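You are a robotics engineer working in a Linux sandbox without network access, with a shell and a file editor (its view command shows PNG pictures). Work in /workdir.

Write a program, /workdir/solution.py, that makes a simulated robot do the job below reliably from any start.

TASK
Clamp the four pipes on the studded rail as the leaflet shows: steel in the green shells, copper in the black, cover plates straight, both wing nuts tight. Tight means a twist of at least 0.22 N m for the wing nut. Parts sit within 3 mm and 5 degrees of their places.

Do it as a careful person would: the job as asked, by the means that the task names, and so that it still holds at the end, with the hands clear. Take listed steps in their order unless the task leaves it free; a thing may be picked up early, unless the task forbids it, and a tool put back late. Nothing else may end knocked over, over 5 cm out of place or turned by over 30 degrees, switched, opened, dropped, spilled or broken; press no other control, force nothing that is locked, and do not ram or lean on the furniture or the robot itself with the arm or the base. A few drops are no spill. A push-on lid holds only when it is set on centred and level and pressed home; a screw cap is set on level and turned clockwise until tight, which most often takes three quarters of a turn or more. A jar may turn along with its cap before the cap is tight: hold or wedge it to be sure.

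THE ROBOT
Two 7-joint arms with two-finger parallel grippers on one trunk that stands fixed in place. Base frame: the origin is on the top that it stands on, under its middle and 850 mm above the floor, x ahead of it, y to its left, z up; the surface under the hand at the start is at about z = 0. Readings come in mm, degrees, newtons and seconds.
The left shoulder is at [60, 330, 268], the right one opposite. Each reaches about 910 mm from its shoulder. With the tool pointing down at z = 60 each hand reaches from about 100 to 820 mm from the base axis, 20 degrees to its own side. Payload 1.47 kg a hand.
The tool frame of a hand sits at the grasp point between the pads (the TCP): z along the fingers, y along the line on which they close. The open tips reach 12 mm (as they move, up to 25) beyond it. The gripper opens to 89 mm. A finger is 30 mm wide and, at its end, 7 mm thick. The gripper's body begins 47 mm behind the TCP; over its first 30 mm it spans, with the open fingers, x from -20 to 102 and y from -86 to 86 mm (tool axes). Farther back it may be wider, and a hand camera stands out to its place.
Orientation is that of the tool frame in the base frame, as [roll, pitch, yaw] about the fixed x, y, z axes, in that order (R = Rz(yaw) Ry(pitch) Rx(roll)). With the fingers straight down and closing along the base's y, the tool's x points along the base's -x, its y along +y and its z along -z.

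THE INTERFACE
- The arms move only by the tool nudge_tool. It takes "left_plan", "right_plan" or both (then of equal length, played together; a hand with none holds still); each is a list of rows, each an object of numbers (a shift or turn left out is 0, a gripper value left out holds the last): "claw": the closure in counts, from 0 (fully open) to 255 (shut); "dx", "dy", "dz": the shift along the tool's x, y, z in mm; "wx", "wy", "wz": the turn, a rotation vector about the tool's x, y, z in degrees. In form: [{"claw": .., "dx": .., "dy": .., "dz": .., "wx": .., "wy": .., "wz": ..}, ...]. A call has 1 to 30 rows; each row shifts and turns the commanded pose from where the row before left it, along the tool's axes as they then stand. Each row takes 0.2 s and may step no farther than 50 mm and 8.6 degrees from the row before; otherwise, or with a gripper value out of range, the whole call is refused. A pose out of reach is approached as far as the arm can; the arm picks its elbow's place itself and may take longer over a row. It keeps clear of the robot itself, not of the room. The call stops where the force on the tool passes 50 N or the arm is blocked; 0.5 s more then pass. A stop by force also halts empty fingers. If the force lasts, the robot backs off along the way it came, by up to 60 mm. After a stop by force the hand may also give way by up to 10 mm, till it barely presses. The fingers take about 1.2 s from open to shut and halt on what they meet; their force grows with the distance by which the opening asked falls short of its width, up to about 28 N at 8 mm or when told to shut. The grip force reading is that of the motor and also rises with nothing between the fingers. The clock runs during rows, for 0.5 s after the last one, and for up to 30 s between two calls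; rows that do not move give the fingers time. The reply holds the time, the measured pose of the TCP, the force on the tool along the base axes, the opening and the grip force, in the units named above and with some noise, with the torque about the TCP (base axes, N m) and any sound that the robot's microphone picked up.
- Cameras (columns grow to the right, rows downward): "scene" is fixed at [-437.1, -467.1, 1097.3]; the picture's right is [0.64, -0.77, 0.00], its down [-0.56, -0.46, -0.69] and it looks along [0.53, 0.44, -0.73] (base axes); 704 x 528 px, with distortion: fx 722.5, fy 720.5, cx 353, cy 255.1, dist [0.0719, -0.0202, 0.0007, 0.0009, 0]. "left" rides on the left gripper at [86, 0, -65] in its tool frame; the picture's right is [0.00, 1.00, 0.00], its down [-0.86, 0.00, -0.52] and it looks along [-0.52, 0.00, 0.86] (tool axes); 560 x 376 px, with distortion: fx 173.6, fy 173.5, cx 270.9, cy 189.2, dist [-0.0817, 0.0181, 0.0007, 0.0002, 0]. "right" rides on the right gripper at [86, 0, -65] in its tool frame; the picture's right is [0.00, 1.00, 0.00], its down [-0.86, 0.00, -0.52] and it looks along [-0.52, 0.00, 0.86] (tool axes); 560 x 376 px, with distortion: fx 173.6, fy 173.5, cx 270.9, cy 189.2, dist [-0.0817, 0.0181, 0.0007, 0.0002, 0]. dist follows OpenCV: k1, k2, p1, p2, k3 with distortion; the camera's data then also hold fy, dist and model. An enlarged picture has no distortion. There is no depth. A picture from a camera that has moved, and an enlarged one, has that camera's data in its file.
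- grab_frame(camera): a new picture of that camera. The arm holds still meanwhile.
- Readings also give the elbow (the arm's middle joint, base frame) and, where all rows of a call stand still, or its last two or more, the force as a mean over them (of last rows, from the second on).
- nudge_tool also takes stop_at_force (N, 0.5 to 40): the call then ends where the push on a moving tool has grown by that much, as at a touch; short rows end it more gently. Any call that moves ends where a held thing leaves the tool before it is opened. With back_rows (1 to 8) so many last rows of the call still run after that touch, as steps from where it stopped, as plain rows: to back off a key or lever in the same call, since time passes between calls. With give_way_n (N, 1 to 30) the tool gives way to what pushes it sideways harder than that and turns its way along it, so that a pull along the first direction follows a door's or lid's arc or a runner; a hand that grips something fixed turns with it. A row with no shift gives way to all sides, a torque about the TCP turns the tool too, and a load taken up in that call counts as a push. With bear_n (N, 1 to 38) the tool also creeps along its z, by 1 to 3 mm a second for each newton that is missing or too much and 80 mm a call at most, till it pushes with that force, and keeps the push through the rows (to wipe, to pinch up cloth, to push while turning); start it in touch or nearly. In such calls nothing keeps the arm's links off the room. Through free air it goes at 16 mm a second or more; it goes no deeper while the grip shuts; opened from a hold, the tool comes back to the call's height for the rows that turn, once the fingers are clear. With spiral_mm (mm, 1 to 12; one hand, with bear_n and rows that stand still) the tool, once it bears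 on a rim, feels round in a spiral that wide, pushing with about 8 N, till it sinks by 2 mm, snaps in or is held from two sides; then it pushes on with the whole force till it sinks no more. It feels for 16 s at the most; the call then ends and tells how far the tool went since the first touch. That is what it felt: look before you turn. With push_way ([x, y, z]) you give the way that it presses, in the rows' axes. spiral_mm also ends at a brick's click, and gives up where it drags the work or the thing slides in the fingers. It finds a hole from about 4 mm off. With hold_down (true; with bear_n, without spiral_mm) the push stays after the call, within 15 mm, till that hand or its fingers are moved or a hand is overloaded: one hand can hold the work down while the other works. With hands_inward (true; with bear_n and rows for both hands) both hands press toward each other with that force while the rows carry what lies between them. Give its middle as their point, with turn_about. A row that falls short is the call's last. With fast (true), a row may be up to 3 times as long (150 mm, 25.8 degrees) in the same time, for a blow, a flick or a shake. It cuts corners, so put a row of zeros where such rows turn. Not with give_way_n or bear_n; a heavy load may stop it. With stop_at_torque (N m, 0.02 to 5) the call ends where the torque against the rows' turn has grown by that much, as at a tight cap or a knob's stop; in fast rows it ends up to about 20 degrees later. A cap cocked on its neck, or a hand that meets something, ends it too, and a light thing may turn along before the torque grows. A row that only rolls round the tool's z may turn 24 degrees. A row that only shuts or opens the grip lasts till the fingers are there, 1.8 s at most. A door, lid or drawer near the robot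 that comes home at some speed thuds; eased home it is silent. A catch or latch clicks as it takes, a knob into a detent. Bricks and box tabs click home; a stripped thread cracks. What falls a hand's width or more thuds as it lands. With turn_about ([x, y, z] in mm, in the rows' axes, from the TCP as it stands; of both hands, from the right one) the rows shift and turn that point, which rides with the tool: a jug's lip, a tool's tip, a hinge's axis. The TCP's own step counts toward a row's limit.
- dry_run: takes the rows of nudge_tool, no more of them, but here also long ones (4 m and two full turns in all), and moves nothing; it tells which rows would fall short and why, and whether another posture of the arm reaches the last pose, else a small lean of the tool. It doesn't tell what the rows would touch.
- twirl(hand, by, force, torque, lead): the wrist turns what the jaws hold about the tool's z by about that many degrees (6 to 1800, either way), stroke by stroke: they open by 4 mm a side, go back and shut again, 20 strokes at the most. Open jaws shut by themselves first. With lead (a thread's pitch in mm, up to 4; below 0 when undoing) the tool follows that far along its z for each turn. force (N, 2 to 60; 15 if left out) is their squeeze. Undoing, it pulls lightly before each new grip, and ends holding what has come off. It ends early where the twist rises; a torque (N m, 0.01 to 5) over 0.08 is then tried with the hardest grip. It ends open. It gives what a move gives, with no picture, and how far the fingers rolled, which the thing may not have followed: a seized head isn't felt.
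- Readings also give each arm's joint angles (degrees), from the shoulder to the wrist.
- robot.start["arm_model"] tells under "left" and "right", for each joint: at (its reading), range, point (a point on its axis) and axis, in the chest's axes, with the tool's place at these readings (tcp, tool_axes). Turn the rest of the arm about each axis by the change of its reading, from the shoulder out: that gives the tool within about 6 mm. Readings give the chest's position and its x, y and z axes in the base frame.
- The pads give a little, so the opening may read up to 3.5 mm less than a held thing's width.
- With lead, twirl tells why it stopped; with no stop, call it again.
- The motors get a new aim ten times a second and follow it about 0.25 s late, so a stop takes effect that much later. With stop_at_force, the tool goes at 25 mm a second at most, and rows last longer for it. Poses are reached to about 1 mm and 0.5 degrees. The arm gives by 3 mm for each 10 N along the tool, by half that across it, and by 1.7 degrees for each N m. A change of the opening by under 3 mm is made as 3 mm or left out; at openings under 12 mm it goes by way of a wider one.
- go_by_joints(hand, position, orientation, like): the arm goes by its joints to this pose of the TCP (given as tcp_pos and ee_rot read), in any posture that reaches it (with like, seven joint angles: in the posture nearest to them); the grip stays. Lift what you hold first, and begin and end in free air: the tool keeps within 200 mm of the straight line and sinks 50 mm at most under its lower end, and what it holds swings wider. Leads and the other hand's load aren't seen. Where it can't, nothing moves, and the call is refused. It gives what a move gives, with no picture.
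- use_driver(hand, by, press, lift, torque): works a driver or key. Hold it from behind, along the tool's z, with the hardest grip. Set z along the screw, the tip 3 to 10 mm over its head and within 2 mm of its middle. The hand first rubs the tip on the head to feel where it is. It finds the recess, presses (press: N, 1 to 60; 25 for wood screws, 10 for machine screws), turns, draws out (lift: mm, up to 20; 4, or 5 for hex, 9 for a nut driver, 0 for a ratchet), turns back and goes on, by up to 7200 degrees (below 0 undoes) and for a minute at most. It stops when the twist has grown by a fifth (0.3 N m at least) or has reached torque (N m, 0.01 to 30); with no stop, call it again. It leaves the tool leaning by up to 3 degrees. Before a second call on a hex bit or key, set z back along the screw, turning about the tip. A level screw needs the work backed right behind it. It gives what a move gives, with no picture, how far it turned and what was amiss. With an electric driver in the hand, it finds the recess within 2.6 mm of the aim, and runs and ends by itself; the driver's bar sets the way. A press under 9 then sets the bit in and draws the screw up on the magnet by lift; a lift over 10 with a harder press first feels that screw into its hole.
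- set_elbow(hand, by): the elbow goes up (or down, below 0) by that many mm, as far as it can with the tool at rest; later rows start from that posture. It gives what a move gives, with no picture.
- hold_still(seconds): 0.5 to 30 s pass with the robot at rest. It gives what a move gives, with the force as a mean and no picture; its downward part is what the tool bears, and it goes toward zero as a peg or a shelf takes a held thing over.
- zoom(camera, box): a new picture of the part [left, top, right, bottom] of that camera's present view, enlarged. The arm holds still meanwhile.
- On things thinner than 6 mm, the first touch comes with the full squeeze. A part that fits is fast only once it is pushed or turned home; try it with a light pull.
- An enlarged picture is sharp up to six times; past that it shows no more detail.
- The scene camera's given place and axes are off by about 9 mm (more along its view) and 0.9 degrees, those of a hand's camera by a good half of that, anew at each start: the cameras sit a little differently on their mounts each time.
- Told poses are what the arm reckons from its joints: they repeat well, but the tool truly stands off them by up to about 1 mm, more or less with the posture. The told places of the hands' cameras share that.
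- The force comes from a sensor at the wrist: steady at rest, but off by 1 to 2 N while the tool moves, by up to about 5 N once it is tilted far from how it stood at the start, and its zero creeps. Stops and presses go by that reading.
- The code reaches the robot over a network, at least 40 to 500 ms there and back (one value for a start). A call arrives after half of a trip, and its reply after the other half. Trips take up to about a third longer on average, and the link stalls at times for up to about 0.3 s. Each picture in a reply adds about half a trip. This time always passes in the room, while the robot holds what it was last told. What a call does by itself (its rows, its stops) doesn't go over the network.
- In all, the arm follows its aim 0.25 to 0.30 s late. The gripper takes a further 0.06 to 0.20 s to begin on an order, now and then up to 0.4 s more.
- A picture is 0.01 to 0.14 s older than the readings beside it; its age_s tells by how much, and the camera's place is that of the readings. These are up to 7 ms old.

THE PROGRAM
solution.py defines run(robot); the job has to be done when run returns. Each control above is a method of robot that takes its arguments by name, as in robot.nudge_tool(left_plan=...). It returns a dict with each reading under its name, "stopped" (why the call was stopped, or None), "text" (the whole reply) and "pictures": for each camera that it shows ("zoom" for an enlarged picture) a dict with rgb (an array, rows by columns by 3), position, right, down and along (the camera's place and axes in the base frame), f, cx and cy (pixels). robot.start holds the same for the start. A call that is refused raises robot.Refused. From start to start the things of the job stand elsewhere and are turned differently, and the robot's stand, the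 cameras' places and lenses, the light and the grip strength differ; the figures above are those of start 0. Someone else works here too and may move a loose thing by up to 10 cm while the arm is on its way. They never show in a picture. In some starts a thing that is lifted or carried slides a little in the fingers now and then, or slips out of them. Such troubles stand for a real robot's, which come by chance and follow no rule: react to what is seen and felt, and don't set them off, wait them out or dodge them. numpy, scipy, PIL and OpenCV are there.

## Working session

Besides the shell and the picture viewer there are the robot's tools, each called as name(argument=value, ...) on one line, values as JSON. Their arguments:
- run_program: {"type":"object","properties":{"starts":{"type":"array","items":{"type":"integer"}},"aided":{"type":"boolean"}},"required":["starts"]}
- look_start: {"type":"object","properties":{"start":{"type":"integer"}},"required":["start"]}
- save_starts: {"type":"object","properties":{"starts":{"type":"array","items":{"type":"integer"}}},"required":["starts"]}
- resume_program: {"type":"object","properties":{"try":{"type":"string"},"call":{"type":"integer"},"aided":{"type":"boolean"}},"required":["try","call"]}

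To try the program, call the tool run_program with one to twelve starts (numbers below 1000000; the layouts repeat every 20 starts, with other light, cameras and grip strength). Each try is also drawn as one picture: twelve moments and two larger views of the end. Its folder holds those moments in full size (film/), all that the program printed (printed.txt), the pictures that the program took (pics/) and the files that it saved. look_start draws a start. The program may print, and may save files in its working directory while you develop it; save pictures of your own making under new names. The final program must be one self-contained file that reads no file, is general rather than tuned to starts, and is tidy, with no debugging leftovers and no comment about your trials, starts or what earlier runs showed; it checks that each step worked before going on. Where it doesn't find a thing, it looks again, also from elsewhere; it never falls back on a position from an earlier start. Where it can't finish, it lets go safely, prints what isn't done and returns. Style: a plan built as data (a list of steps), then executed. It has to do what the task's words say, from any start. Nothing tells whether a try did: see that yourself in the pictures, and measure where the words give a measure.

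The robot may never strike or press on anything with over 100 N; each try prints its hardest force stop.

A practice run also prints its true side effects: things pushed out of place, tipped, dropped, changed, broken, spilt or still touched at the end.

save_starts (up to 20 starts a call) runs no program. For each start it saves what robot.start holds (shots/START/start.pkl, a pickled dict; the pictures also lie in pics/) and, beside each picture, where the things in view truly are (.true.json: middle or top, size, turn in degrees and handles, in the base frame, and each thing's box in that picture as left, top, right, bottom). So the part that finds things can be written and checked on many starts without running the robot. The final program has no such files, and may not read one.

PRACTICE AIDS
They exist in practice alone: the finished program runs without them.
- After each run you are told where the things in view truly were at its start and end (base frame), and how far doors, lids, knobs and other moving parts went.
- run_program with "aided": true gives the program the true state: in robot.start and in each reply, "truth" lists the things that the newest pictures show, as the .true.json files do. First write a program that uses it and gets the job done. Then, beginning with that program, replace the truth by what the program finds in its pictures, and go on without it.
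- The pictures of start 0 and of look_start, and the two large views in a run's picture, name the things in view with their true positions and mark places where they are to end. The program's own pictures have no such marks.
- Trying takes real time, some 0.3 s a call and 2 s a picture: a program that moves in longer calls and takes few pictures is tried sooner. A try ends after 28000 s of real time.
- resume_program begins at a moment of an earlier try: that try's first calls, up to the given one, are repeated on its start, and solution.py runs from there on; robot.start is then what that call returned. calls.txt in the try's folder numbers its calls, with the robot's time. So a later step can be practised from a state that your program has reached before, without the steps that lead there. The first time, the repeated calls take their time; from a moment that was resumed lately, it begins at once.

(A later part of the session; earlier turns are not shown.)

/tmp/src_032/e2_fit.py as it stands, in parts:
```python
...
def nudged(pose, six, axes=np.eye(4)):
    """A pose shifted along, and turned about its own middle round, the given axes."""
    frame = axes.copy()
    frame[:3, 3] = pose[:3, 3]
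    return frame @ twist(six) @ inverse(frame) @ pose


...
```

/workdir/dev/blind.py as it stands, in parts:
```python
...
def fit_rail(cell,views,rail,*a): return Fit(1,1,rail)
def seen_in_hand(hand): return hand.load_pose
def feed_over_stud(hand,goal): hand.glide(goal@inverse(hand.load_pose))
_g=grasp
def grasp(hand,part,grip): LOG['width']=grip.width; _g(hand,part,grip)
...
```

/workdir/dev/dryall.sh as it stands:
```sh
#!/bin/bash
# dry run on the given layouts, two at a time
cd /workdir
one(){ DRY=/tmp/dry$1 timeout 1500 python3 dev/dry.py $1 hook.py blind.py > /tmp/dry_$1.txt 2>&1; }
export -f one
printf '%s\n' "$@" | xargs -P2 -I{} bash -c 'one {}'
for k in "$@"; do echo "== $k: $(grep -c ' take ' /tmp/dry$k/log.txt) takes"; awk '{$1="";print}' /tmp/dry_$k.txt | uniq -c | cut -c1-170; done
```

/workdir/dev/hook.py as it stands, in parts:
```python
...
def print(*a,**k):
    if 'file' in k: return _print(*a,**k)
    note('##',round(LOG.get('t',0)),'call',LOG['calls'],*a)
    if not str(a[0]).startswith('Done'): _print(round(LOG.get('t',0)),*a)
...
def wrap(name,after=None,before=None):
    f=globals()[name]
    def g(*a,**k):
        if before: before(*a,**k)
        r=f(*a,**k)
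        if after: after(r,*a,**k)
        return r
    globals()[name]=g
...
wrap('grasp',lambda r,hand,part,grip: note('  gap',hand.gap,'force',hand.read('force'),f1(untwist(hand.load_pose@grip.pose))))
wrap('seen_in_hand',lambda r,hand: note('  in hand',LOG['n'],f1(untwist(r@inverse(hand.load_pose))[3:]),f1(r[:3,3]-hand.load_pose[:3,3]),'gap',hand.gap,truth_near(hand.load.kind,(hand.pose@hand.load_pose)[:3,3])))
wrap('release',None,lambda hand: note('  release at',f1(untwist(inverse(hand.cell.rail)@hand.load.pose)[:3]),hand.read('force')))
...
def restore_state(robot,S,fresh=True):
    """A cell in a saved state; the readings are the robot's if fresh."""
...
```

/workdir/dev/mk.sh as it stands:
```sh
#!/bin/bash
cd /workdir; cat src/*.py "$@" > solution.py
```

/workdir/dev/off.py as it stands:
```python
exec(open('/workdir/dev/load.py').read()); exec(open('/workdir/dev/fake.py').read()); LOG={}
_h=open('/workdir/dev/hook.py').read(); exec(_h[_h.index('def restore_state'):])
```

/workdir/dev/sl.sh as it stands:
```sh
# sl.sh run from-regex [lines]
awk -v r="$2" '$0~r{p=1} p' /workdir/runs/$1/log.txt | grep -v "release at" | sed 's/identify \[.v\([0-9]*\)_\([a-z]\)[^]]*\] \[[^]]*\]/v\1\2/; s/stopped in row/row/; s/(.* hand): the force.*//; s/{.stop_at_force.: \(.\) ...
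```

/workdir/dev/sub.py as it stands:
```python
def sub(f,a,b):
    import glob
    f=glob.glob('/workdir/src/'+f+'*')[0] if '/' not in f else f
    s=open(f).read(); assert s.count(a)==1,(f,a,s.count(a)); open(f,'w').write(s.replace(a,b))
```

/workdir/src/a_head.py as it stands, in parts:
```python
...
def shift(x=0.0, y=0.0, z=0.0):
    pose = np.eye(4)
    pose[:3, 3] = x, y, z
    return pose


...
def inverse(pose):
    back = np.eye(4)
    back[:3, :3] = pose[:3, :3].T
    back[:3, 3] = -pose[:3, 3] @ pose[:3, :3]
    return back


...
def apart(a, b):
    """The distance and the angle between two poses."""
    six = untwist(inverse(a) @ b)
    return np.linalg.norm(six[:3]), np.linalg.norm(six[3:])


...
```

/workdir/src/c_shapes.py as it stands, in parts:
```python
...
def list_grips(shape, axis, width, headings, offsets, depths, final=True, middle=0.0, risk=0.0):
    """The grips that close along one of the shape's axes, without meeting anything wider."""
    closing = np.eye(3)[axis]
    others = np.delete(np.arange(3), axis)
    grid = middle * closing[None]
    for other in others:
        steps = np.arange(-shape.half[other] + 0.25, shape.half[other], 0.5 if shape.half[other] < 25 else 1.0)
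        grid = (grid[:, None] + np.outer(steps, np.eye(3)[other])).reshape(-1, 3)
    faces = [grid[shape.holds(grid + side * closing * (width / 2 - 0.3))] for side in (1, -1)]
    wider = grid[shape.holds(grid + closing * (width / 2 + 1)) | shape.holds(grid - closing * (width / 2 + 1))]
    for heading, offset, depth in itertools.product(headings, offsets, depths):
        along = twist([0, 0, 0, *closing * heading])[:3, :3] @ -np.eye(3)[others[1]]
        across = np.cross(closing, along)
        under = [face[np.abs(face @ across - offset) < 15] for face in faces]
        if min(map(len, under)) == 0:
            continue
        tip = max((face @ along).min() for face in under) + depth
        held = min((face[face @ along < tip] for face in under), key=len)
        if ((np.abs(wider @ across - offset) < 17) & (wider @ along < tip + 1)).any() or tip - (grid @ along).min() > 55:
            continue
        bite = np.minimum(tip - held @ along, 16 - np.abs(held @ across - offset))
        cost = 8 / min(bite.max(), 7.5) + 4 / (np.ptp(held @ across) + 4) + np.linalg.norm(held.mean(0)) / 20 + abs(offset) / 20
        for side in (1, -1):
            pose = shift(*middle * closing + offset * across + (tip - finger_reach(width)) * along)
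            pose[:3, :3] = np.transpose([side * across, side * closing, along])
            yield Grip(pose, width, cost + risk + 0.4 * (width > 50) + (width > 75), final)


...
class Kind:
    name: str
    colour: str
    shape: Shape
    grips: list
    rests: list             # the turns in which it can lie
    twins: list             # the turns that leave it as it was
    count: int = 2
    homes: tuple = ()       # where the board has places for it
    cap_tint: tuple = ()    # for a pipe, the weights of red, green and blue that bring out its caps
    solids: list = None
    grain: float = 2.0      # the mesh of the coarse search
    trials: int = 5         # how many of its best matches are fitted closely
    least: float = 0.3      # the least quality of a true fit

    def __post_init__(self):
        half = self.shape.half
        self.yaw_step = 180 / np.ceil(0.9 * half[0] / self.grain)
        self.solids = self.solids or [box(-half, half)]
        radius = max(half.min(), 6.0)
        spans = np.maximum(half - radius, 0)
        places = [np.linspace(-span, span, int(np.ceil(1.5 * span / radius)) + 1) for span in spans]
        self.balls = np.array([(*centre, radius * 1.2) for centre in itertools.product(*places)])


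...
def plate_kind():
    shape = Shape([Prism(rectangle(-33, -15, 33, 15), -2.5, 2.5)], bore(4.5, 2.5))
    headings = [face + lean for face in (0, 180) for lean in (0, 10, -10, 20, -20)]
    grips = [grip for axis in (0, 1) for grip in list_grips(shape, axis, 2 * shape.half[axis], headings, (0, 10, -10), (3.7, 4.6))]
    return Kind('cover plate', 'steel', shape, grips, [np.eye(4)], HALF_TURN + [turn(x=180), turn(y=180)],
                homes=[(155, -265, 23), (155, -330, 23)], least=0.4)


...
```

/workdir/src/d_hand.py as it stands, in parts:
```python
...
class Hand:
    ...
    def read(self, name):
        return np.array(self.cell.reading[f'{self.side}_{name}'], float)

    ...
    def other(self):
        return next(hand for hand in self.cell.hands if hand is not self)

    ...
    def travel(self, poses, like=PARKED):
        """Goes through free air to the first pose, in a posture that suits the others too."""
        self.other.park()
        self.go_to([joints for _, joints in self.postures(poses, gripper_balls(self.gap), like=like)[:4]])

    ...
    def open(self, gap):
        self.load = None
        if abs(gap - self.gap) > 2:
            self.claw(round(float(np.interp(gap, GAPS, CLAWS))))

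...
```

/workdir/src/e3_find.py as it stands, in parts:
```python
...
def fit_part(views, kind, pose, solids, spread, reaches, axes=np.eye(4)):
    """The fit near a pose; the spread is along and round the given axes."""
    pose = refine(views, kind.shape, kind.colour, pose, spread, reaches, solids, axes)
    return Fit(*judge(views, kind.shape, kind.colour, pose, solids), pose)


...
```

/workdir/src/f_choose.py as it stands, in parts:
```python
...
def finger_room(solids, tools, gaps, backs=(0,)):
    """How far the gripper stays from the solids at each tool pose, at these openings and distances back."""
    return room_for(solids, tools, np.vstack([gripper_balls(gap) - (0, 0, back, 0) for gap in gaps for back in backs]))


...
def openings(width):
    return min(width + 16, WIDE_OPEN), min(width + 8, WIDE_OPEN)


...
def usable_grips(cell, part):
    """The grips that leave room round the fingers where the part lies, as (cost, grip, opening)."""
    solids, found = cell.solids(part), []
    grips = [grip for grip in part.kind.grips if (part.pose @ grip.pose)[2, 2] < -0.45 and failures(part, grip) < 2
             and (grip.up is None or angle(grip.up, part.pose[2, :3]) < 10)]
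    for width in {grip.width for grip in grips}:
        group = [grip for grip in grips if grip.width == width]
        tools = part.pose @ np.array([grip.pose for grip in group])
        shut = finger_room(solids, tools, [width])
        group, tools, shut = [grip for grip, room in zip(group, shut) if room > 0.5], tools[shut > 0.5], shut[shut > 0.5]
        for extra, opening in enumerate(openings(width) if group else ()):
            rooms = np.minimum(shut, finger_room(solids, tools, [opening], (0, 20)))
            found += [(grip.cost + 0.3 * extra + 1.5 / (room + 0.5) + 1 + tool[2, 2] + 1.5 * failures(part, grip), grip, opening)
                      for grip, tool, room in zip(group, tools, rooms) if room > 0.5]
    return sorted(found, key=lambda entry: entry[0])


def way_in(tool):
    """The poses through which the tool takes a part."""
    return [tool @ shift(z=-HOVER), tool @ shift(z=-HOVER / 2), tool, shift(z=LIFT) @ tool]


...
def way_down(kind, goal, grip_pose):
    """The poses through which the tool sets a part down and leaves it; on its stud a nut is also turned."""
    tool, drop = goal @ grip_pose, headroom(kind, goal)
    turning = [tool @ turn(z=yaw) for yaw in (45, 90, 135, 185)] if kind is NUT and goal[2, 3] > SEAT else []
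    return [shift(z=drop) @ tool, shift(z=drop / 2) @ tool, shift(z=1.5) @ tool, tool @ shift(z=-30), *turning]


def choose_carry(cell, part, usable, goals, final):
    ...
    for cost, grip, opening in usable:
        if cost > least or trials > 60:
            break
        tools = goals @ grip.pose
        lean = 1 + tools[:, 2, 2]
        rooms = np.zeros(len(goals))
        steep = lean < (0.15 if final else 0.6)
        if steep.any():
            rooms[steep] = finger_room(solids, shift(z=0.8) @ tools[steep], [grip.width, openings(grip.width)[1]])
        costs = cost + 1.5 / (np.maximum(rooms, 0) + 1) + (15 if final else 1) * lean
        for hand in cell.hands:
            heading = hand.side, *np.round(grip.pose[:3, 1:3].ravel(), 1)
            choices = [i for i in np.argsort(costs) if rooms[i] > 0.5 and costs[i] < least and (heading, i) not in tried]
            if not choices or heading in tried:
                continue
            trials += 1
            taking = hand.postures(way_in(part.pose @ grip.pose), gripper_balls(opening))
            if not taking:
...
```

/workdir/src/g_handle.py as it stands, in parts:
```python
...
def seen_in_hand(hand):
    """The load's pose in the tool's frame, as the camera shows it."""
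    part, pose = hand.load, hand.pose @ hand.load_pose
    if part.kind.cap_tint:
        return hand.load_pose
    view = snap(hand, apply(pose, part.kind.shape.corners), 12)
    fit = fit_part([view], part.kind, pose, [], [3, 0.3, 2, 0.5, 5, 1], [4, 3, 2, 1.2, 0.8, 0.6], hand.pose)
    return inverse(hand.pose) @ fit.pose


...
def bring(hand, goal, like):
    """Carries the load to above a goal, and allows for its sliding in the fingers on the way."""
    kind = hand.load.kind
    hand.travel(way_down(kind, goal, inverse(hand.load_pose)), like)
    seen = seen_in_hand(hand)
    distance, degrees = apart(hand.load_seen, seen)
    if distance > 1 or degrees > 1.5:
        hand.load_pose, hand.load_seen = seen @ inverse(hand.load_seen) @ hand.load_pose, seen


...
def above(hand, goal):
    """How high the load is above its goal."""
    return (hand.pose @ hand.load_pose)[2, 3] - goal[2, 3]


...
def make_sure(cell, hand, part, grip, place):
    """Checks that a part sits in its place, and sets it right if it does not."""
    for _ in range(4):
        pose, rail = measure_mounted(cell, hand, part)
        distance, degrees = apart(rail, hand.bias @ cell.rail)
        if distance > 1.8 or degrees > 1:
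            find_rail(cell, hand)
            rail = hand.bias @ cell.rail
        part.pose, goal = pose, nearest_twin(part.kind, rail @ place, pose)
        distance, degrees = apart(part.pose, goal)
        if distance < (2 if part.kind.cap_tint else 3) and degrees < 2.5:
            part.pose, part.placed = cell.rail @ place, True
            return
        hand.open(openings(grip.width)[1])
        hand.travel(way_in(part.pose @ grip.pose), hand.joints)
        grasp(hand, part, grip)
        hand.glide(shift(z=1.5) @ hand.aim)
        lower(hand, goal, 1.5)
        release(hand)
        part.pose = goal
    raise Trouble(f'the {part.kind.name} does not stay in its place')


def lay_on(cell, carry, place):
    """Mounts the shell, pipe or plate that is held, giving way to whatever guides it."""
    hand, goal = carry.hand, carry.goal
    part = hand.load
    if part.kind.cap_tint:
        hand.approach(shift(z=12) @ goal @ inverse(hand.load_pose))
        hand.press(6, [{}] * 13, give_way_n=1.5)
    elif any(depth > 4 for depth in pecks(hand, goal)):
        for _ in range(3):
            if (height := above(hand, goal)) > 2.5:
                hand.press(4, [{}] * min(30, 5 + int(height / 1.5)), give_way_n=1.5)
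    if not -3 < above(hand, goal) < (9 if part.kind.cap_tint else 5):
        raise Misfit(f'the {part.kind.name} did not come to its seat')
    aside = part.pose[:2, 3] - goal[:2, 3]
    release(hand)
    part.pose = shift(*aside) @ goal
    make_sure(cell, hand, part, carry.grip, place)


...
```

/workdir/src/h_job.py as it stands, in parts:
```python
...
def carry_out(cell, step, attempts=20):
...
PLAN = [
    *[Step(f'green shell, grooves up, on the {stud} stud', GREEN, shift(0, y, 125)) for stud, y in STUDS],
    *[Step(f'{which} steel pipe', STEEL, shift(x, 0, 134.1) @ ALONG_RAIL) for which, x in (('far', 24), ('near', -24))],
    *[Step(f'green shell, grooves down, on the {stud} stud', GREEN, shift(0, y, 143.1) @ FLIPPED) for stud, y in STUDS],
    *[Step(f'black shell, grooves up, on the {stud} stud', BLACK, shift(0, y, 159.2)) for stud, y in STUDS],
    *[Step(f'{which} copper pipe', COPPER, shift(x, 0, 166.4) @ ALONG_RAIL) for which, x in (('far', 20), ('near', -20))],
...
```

```bash
cd /workdir && cat > /tmp/ed2.py <<'EOF'
exec(open('dev/sub.py').read())
sub('c_',"""        cost = 8 / min(bite.max(), 7.5) + 4 / (np.ptp(held @ across) + 4) + np.linalg.norm(held.mean(0)) / 20 + abs(offset) / 20
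""","""        cost = 8 / min(bite.max(), 7.5) + 4 / (np.ptp(held @ across) + 4) + np.linalg.norm(held.mean(0)) / 20 + abs(offset) / 20
        cost += 0.3 * max(9 - bite.max(), 0) * final
""")
sub('c_',"""    solids: list = None
""","""    solids: list = None
    overreach: float = 0.0  # how far the fingers may reach below it, so that it is let go that much above its seat
""")
sub('c_',"""    grips = [grip for axis in (0, 1) for grip in list_grips(shape, axis, 2 * shape.half[axis], headings, (0, 10, -10), (3.7, 4.6))]
""","""    grips = [grip for axis in (0, 1) for grip in list_grips(shape, axis, 2 * shape.half[axis], headings, (0, 10, -10), (3.7, 4.6, 9))]
""")
sub('c_',"homes=[(155, -265, 23), (155, -330, 23)], least=0.4)","homes=[(155, -265, 23), (155, -330, 23)], overreach=5, least=0.4)")
sub('f_',"[opening], (0, 20)))","[opening], (0, 10, 20)))")
sub('f_',"shift(z=1.5) @ tool, tool @ shift(z=-30), *turning]","shift(z=1.5 + kind.overreach) @ tool, tool @ shift(z=-30), *turning]")
sub('f_',"""            rooms[steep] = finger_room(solids, shift(z=0.8) @ tools[steep], [grip.width, openings(grip.width)[1]])
""","""            raised = shift(z=0.8 + part.kind.overreach) @ tools[steep]
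            rooms[steep] = finger_room(solids, raised, [grip.width, openings(grip.width)[1]])
""")
sub('g_','''def seen_in_hand(hand):
    """The load's pose in the tool's frame, as the camera shows it."""
''','''def seen_in_hand(hand, slides=()):
    """The load's pose in the tool's frame, as the camera shows it; a slide (down, and tipped) has to fit clearly better than none."""
''')
sub('g_',"""    fit = fit_part([view], part.kind, pose, [], [3, 0.3, 2, 0.5, 5, 1], [4, 3, 2, 1.2, 0.8, 0.6], hand.pose)
    return inverse(hand.pose) @ fit.pose
""","""    guesses = [nudged(pose, [0, 0, down, 0, tipped, 0], hand.pose) for down, tipped in ((0, 0), *slides)]
    fits = [fit_part([view], part.kind, guess, [], [3, 0.3, 2, 0.5, 5, 1], [4, 3, 2, 1.2, 0.8, 0.6], hand.pose) for guess in guesses]
    return inverse(hand.pose) @ max(fits, key=lambda fit: fit.quality + 0.14 * (fit is fits[0])).pose
""")
sub('g_',"    seen = seen_in_hand(hand)\n","    seen = seen_in_hand(hand, ((4, 0), (4, 7), (4, -7)))\n")
sub('g_',"""        hand.open(openings(grip.width)[1])
        hand.travel(way_in(part.pose @ grip.pose), hand.joints)
""","""        grip = min((other for _, other, _ in usable_grips(cell, part)), key=lambda other: sum(apart(other.pose, grip.pose)), default=grip)
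        hand.open(openings(grip.width)[1])
        hand.travel(way_in(part.pose @ grip.pose), hand.joints)
""")
sub('g_',"if (height := above(hand, goal)) > 2.5:","if (height := above(hand, goal) - part.kind.overreach) > 2.5:")
sub('g_',"< (9 if part.kind.cap_tint else 5):","< (9 if part.kind.cap_tint else 5 + part.kind.overreach):")
sub('dev/hook.py',"wrap('seen_in_hand',lambda r,hand: ","wrap('seen_in_hand',lambda r,hand,*a: ")
EOF
python3 /tmp/ed2.py && ls dev && cat dev/blind.py | head -30 && cat dev/resume.py 2>/dev/null | head -30; ls runs/038_start136/s*
```

```text
arm1.py
blind.py
cal1.py
cal2.py
cal3.py
cal4.py
cal5.py
cal6.py
cal7.py
cal8.py
dry.py
dryall.sh
embed.py
f1.py
fake.py
geo1.py
geo2.py
geo3.py
geo4.py
hook.py
kin.py
lay.py
lib2.py
load.py
mk.sh
mont.py
moves.py
near.py
nl.sh
nutdry.sh
off.py
p1.py
p2.py
p3.py
p4.py
plan1.py
plib.py
q1.py
q2.py
q3.py
q4.py
q5.py
q6.py
q7.py
q8.py
r1.py
r2.py
r3.py
r4.py
sal.py
show.py
sl.sh
state.py
stopnut.py
sub.py
t1.py
t2.py
t3.py
t4.py
t5.py
tmp.py
truth.py
vis.py
# perception replaced by the model, for checking the logic and the ways offline
class _V:
    def __init__(s,hand): s.hand=hand; s.name='-'
def snap(hand,points,margin): return _V(hand)
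def get_ready(cell):
    ts=things_of(cell.robot.start['truth']); cell.board=cell.rail=truth_rail(ts); cell.parts=[truth_part(t,cell.rail) for t in ts]
def identify(cell,views,kind,point,radius,guess=None,without=None):
    if kind is NUT and 1<angle(guess[:3,2],UP)<35: guess=laid(kind,guess@aligning(UP,guess[2,:3]),12)
    return Fit(1,1,guess)
def fit_on_rail(cell,view,part,pose): return Fit(1,1,pose)
def fit_rail(cell,views,rail,*a): return Fit(1,1,rail)
def seen_in_hand(hand): return hand.load_pose
def feed_over_stud(hand,goal): hand.glide(goal@inverse(hand.load_pose))
_g=grasp
def grasp(hand,part,grip): LOG['width']=grip.width; _g(hand,part,grip)
def _nut(cell,carry,place):
    h=carry.hand; p=h.load; h.glide(carry.goal@inverse(h.load_pose)); release(h); p.pose=carry.goal; p.placed=True
for _s in PLAN[-2:]: _s.mount=_nut
_co=carry_out
def carry_out(cell,step):
    try: _co(cell,step,6)
    except Trouble as e:
        survey(cell,[]); p=min((p for p in cell.parts if p.kind is step.kind and not p.placed),key=lambda p:overturn(p.pose,step.goals(cell))); print('FAILED',step.words,p.pose[:3,3]-cell.rail[:3,3]); p.pose=step.goals(cell)[0]; p.placed=True
def sink(hand,goal,distance): hand.glide(goal@inverse(hand.load_pose))
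_lo=lay_on
def lay_on2(cell,carry,place):
    h=carry.hand; p=h.load; h.glide(carry.goal@inverse(h.load_pose)); release(h); p.pose=carry.goal; p.placed=True
for _s in PLAN: _s.mount=lay_on2
def survey(cell,kinds,near=None): cell.parts+=LOG.pop('lost',[])
def _lose(cell,p): cell.parts.remove(p); LOG.setdefault('lost',[]).append(p)
runs/038_start136/s060_choose.pkl
runs/038_start136/s090_choose.pkl
runs/038_start136/s109_choose.pkl
runs/038_start136/s139_choose.pkl
runs/038_start136/s155_choose.pkl
runs/038_start136/s172_choose.pkl
runs/038_start136/s189_choose.pkl
runs/038_start136/s209_choose.pkl
runs/038_start136/s216_choose.pkl
runs/038_start136/s244_choose.pkl
runs/038_start136/s272_choose.pkl
runs/038_start136/s289_choose.pkl
runs/038_start136/s312_choose.pkl
runs/038_start136/s326_choose.pkl
runs/038_start136/s353_choose.pkl
runs/038_start136/s375_choose.pkl
runs/038_start136/s392_choose.pkl
runs/038_start136/s407_choose.pkl
runs/038_start136/s424_choose.pkl
runs/038_start136/s442_choose.pkl
runs/038_start136/s453_choose.pkl
runs/038_start136/s479_choose.pkl
runs/038_start136/s483_choose.pkl
runs/038_start136/s487_choose.pkl
runs/038_start136/solution.py
```

```bash
cd /workdir && sed -i 's/^def seen_in_hand(hand): /def seen_in_hand(hand,*a): /' dev/blind.py && cat dev/embed.py dev/dry.py && tail -n +28 dev/blind.py
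```

```text
import sys,base64,zlib
print("import base64,zlib\nSTATE=pickle.loads(zlib.decompress(base64.b64decode(%r)))"%base64.b64encode(zlib.compress(open(sys.argv[1],'rb').read())).decode())
# run a dev script on the kinematic stand-in: dry.py layout files...
import sys,os
exec(open('/workdir/dev/load.py').read()); exec(open('/workdir/dev/fake.py').read())
import shutil; D=os.environ.get('DRY','/tmp/dry'); shutil.rmtree(D,ignore_errors=True); os.makedirs(D); os.chdir(D)
LOG={'n':0,'label':'','truth':lay.things(int(sys.argv[1])),'calls':0}
for f in sys.argv[2:]: exec(compile(open('/workdir/dev/'+f).read(),f,'exec'))
run(Fake(int(sys.argv[1])))
for _s in PLAN: _s.mount=lay_on2
def survey(cell,kinds,near=None): cell.parts+=LOG.pop('lost',[])
def _lose(cell,p): cell.parts.remove(p); LOG.setdefault('lost',[]).append(p)
Cell.lose=_lose
_do=rake_out
def rake_out(cell,part,d):
    LOG['width']=0; _do(cell,part,d); print('rake',part.kind.name,d.way.round(),'PIPE' if d.poker.pipe else '')
    if cell.ground(part.pose[:3,3])==0:
        ups=[(r@t)[2,:3] for r in part.kind.rests for t in part.kind.twins]; up=min(ups,key=lambda u:angle(u,part.pose[2,:3])); part.pose=laid(part.kind,part.pose@aligning(up,part.pose[2,:3]),0)
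```

```bash
cd /workdir && cat > dev/res.sh <<'EOF'
#!/bin/bash
# res.sh statefile : builds a solution that goes on from a saved state
cd /workdir
python3 dev/embed.py $1 > /tmp/state_embed.py
cat > /tmp/res_run.py <<'E'
def run(robot):
    cell=restore_state(robot,STATE)
    to_do=PLAN[sum(p.placed for p in cell.parts):][:STEPS]
    try:
        while to_do:
            carry_out(cell,to_do[0]); print(f'Done: {to_do.pop(0).words}')
    except Trouble as trouble: print('Stopped',trouble)
E
echo "STEPS=${2:-20}" >> /tmp/state_embed.py
bash dev/mk.sh dev/hook.py /tmp/state_embed.py /tmp/res_run.py
EOF
bash dev/res.sh runs/038_start136/s442_choose.pkl; sed -n 440,445p runs/038_start136/calls.txt; head -3 runs/038_start136/calls.txt; awk '$1>=440 && $1<=444' runs/038_start136/moves.txt | cut -c1-100; (bash dev/dryall.sh 0 1 2 3 4 5 6 7 8 9 10 11 12 13 14 15 16 17 18 19 > /tmp/dryall.txt 2>&1 &)
```

```text
440 823.4 s nudge_tool
441 825.1 s nudge_tool
442 825.3 s zoom
443 826.7 s nudge_tool
444 829.0 s go_by_joints
445 830.5 s go_by_joints
1 1.7 s nudge_tool
2 3.4 s nudge_tool
3 5.3 s nudge_tool
440 810 r nudge [ 84.  -0. -17. 124.  -0.  58. -22.] [235.1  87.  191. ] 76.0 [ 0.6 -0.2  0. ] 0.0 
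441 811 r nudge [ 84.  -3. -16. 119.  -1.  65. -22.] [235.1  87.2 236.6] 76.0 [ 0.9  0.  -0.2] -0.01
443 814 r nudge [ 84.  -3. -16. 118.  -1.  65. -22.] [234.9  87.5 236.5] 46.0 [ 0.7 -0.2 -0.3] 0.0 
444 816 r go_by [ 50. -23. -20. 111.  -7.  91.  32.] [ 389.3 -181.   391. ] 46.0 [ 1.2 -0.3  0.3] 0.
```

resume_program(try="038_start136", call=442, aided=true)

```text
start 136: the program ran to its end; ended at 1150 s after 174 calls; force stops 0; side effects: none; picture: runs/039_start136/film.png
truly, at the start (base frame, mm): green clamp shell middle [270.0, -13.0, 21.0], turned -40.0 degrees; green clamp shell middle [190.0, -100.0, 21.0], turned -90.0 degrees; green clamp shell middle [190.0, -170.0, 21.0], turned -90.0 degrees; green clamp shell middle [190.0, -240.0, 21.0], turned -90.0 degrees; steel pipe middle [290.0, 395.0, 32.0], turned 0.0 degrees; steel pipe middle [290.0, 451.0, 32.0], turned 0.0 degrees; black clamp shell middle [315.0, 115.0, 19.0], turned -1.0 degrees; black clamp shell middle [477.0, -226.0, 19.0], turned -37.0 degrees; black clamp shell middle [291.0, -170.0, 19.0], turned -90.0 degrees; black clamp shell middle [291.0, -240.0, 19.0], turned -90.0 degrees; copper pipe middle [290.0, 504.0, 29.0], turned 0.0 degrees; copper pipe middle [290.0, 554.0, 29.0], turned 0.0 degrees; cover plate middle [390.0, -115.0, 24.0], turned -90.0 degrees; cover plate middle [390.0, -180.0, 24.0], turned -90.0 degrees; wing nut middle [298.0, -282.0, 9.0], turned -166.0 degrees; wing nut middle [517.0, -91.0, 20.0], turned -117.0 degrees
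truly, at the end (base frame, mm): green clamp shell middle [235.0, 88.0, 125.0], turned -91.0 degrees; green clamp shell middle [237.0, 213.0, 125.0], turned 89.0 degrees; green clamp shell middle [235.0, 89.0, 143.0], turned -91.0 degrees; green clamp shell middle [237.0, 213.0, 143.0], turned -91.0 degrees; steel pipe middle [260.0, 150.0, 134.0], turned 89.0 degrees; steel pipe middle [212.0, 151.0, 134.0], turned -91.0 degrees; black clamp shell middle [84.0, 53.0, 15.0], turned -28.0 degrees; black clamp shell middle [237.0, 213.0, 159.0], turned -91.0 degrees; black clamp shell middle [236.0, 89.0, 169.0], turned -90.0 degrees; black clamp shell middle [237.0, 212.0, 174.0], turned -90.0 degrees; copper pipe middle [256.0, 150.0, 164.0], turned -90.0 degrees; copper pipe middle [216.0, 151.0, 164.0], turned -90.0 degrees; cover plate middle [236.0, 88.0, 179.0], turned 47.0 degrees; cover plate middle [237.0, 212.0, 184.0], turned -91.0 degrees; wing nut middle [298.0, -282.0, 9.0], turned -166.0 degrees; wing nut middle [517.0, -91.0, 20.0], turned -117.0 degrees
882 cover plate on the right stud: the cover plate does not show in its place
897 cover plate on the right stud: the fingers did not get hold of the cover plate
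911 cover plate on the right stud: the fingers did not get hold of the cover plate
926 cover plate on the right stud: the fingers did not get hold of the cover plate
940 cover plate on the right stud: the fingers did not get hold of the cover plate
955 cover plate on the right stud: the fingers did not get hold of the cover plate
971 cover plate on the right stud: the fingers did not get hold of the cover plate
976 cover plate on the right stud: the cover plate needs another grip
991 cover plate on the right stud: the fingers did not get hold of the cover plate
1005 cover plate on the right stud: the fingers did not get hold of the cover plate
1019 cover plate on the right stud: the fingers did not get hold of the cover plate
1034 cover plate on the right stud: the fingers did not get hold of the cover plate
1049 cover plate on the right stud: the fingers did not get hold of the cover plate
1064 cover plate on the right stud: the fingers did not get hold of the cover plate
1078 cover plate on the right stud: the fingers did not get hold of the cover plate
1094 cover plate on the right stud: the fingers did not get hold of the cover plate
1109 cover plate on the right stud: the fingers did not get hold of the cover plate
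1124 cover plate on the right stud: the fingers did not get hold of the cover plate
1138 cover plate on the right stud: the fingers did not get hold of the cover plate
1150 cover plate on the right stud: the fingers did not get hold of the cover plate
1150 Stopped every attempt failed
```

```bash
cd /workdir && bash dev/sl.sh 039_start136 "take" 24; cat /tmp/dryall.txt
```

```text
 take 442 cover plate [154.4 -329.9 23.6] right FINAL w 30.0 o 46 at [0 0 -6.8] lean 0 -> 0 goal [0.1 62.5 183.3] tip 0
 v001r -> [154.7 -329.9 23.6] yaw -0.5 up [0 0 1.] q 0.61 err [-0.2 -0.2 -0.4] (yaw -90.0 tilt 0)
 gap 30.0 force [0.5 -0.2 0.4] [0.2 0 -0.4 0 0.1 0 ]
 in hand 2 [-0.1 -0.1 0.2] [-1 0 0.9] gap 30.0 err [-0.2 -0.2 -0.4] (yaw -90.0 tilt 0)
 in hand 3 [-0.1 -0.1 0.1] [-0.6 0 3 ] gap 30.0 err [-0.1 -0.3 2.4] (yaw -90.0 tilt 0)
 move 456 {'bear_n': 4} [0 0.1 -16.4] turn 0 gap 30 F [0.2 -1.4 3.4] 3.3s 
 on rail v004_measuremounted-r-cover [-0.5 -0.2 -0 0 -0 0.1] q 0.80 err [-0.7 0.3 -0.7] (yaw -90.0 tilt 2)
 rail ['v004_measuremounted-r-cover'] [234.7 149.6 -0 ] -0.1 q 0.28
## 850 call 459 Done: cover plate on the left stud
 take 459 cover plate [154.5 -264.8 23.5] right FINAL w 66.0 o 82 at [0 -0.7 -4.2] lean 10 -> 10 goal [-0.1 -62.5 183.3] tip 0
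 v005r -> [154.6 -264.8 23.5] yaw -0.1 up [0 -0 1.] q 0.61 err [-0.3 -0.1 -0.5] (yaw -90.0 tilt 0)
 gap 65.9 force [0.6 -0.2 0.5] [-0.2 0 -0.2 0 -0.1 0 ]
 in hand 6 [-0 0 -0.1] [-1.1 0.1 0.9] gap 65.9 err [-0.7 -0.1 -0.5] (yaw -90.0 tilt 0)
 in hand 7 [0.1 -0 -0.1] [-1.2 0 1 ] gap 65.9 err [0.3 0.1 0 ] (yaw 90.0 tilt 0)
 move 475 {'bear_n': 4} [0.2 0.4 -19.7] turn 0 gap 66 F [0.1 -0.8 2 ] 3.3s 
 on rail v008_measuremounted-r-cover [-1 1.1 -0 -0 -0 5.1] q -0.07 err [-0.5 1.7 4.3] (yaw 90.0 tilt 2)
## 882 call 479 cover plate on the right stud: the cover plate does not show in its place
 take 479 cover plate [0.4 -62.2 183.3] right FINAL w 30.0 o 46 at [0 0 -1.4] lean 0 -> 0 goal [-0.1 -62.5 183.3] tip 0
 on rail v009_remeasure-r-cover [-0.1 -0.1 -0 -0 -0 1.5] q 0.32 err [0.4 0.4 4.3] (yaw 90.0 tilt 2)
## 897 call 487 cover plate on the right stud: the fingers did not get hold of the cover plate
 take 487 cover plate [0.4 -62.2 183.3] right FINAL w 30.0 o 46 at [0 0 -1.4] lean 0 -> 0 goal [-0.1 -62.5 183.3] tip 0
 on rail v010_remeasure-r-cover [1.3 0.4 0 0 0 -0.1] q 0.40 err [1.8 -1.1 4.3] (yaw 90.0 tilt 2)
## 911 call 494 cover plate on the right stud: the fingers did not get hold of the cover plate
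 take 494 cover plate [1.7 -61.8 183.3] right FINAL w 66.0 o 82 at [0 0 -1.4] lean 0 -> 0 goal [-0.1 -62.5 183.3] tip 0
== 0: 20 takes
== 1: 20 takes
== 2: 20 takes
== 3: 21 takes
      1  wing nut tight on the left stud: the left arm finds no free way
== 4: 19 takes
      1  rake black shell [-85. -85. 0.]
== 5: 18 takes
== 6: 20 takes
== 7: 19 takes
== 8: 18 takes
== 9: 20 takes
      1  rake wing nut [-85. -85. 0.]
== 10: 20 takes
== 11: 20 takes
== 12: 19 takes
== 13: 19 takes
      1  rake black shell [-30. -52. 0.]
== 14: 20 takes
== 15: 19 takes
== 16: 22 takes
      1  rake black shell [ -8. -29. 0.] PIPE
      1  rake black shell [ -0. -120. 0.] PIPE
      1  rake black shell [ -60. -104. 0.]
== 17: 20 takes
== 18: 18 takes
      1  rake wing nut [-16. -58. 0.]
== 19: 19 takes
      1  rake black shell [-30. -52. 0.]
      1  rake black shell [-42. -42. 0.]
```

```bash
cd /workdir && bash dev/mk.sh dev/hook.py && rm -rf runs/0[01]*_*
```

```text
(no output)
```

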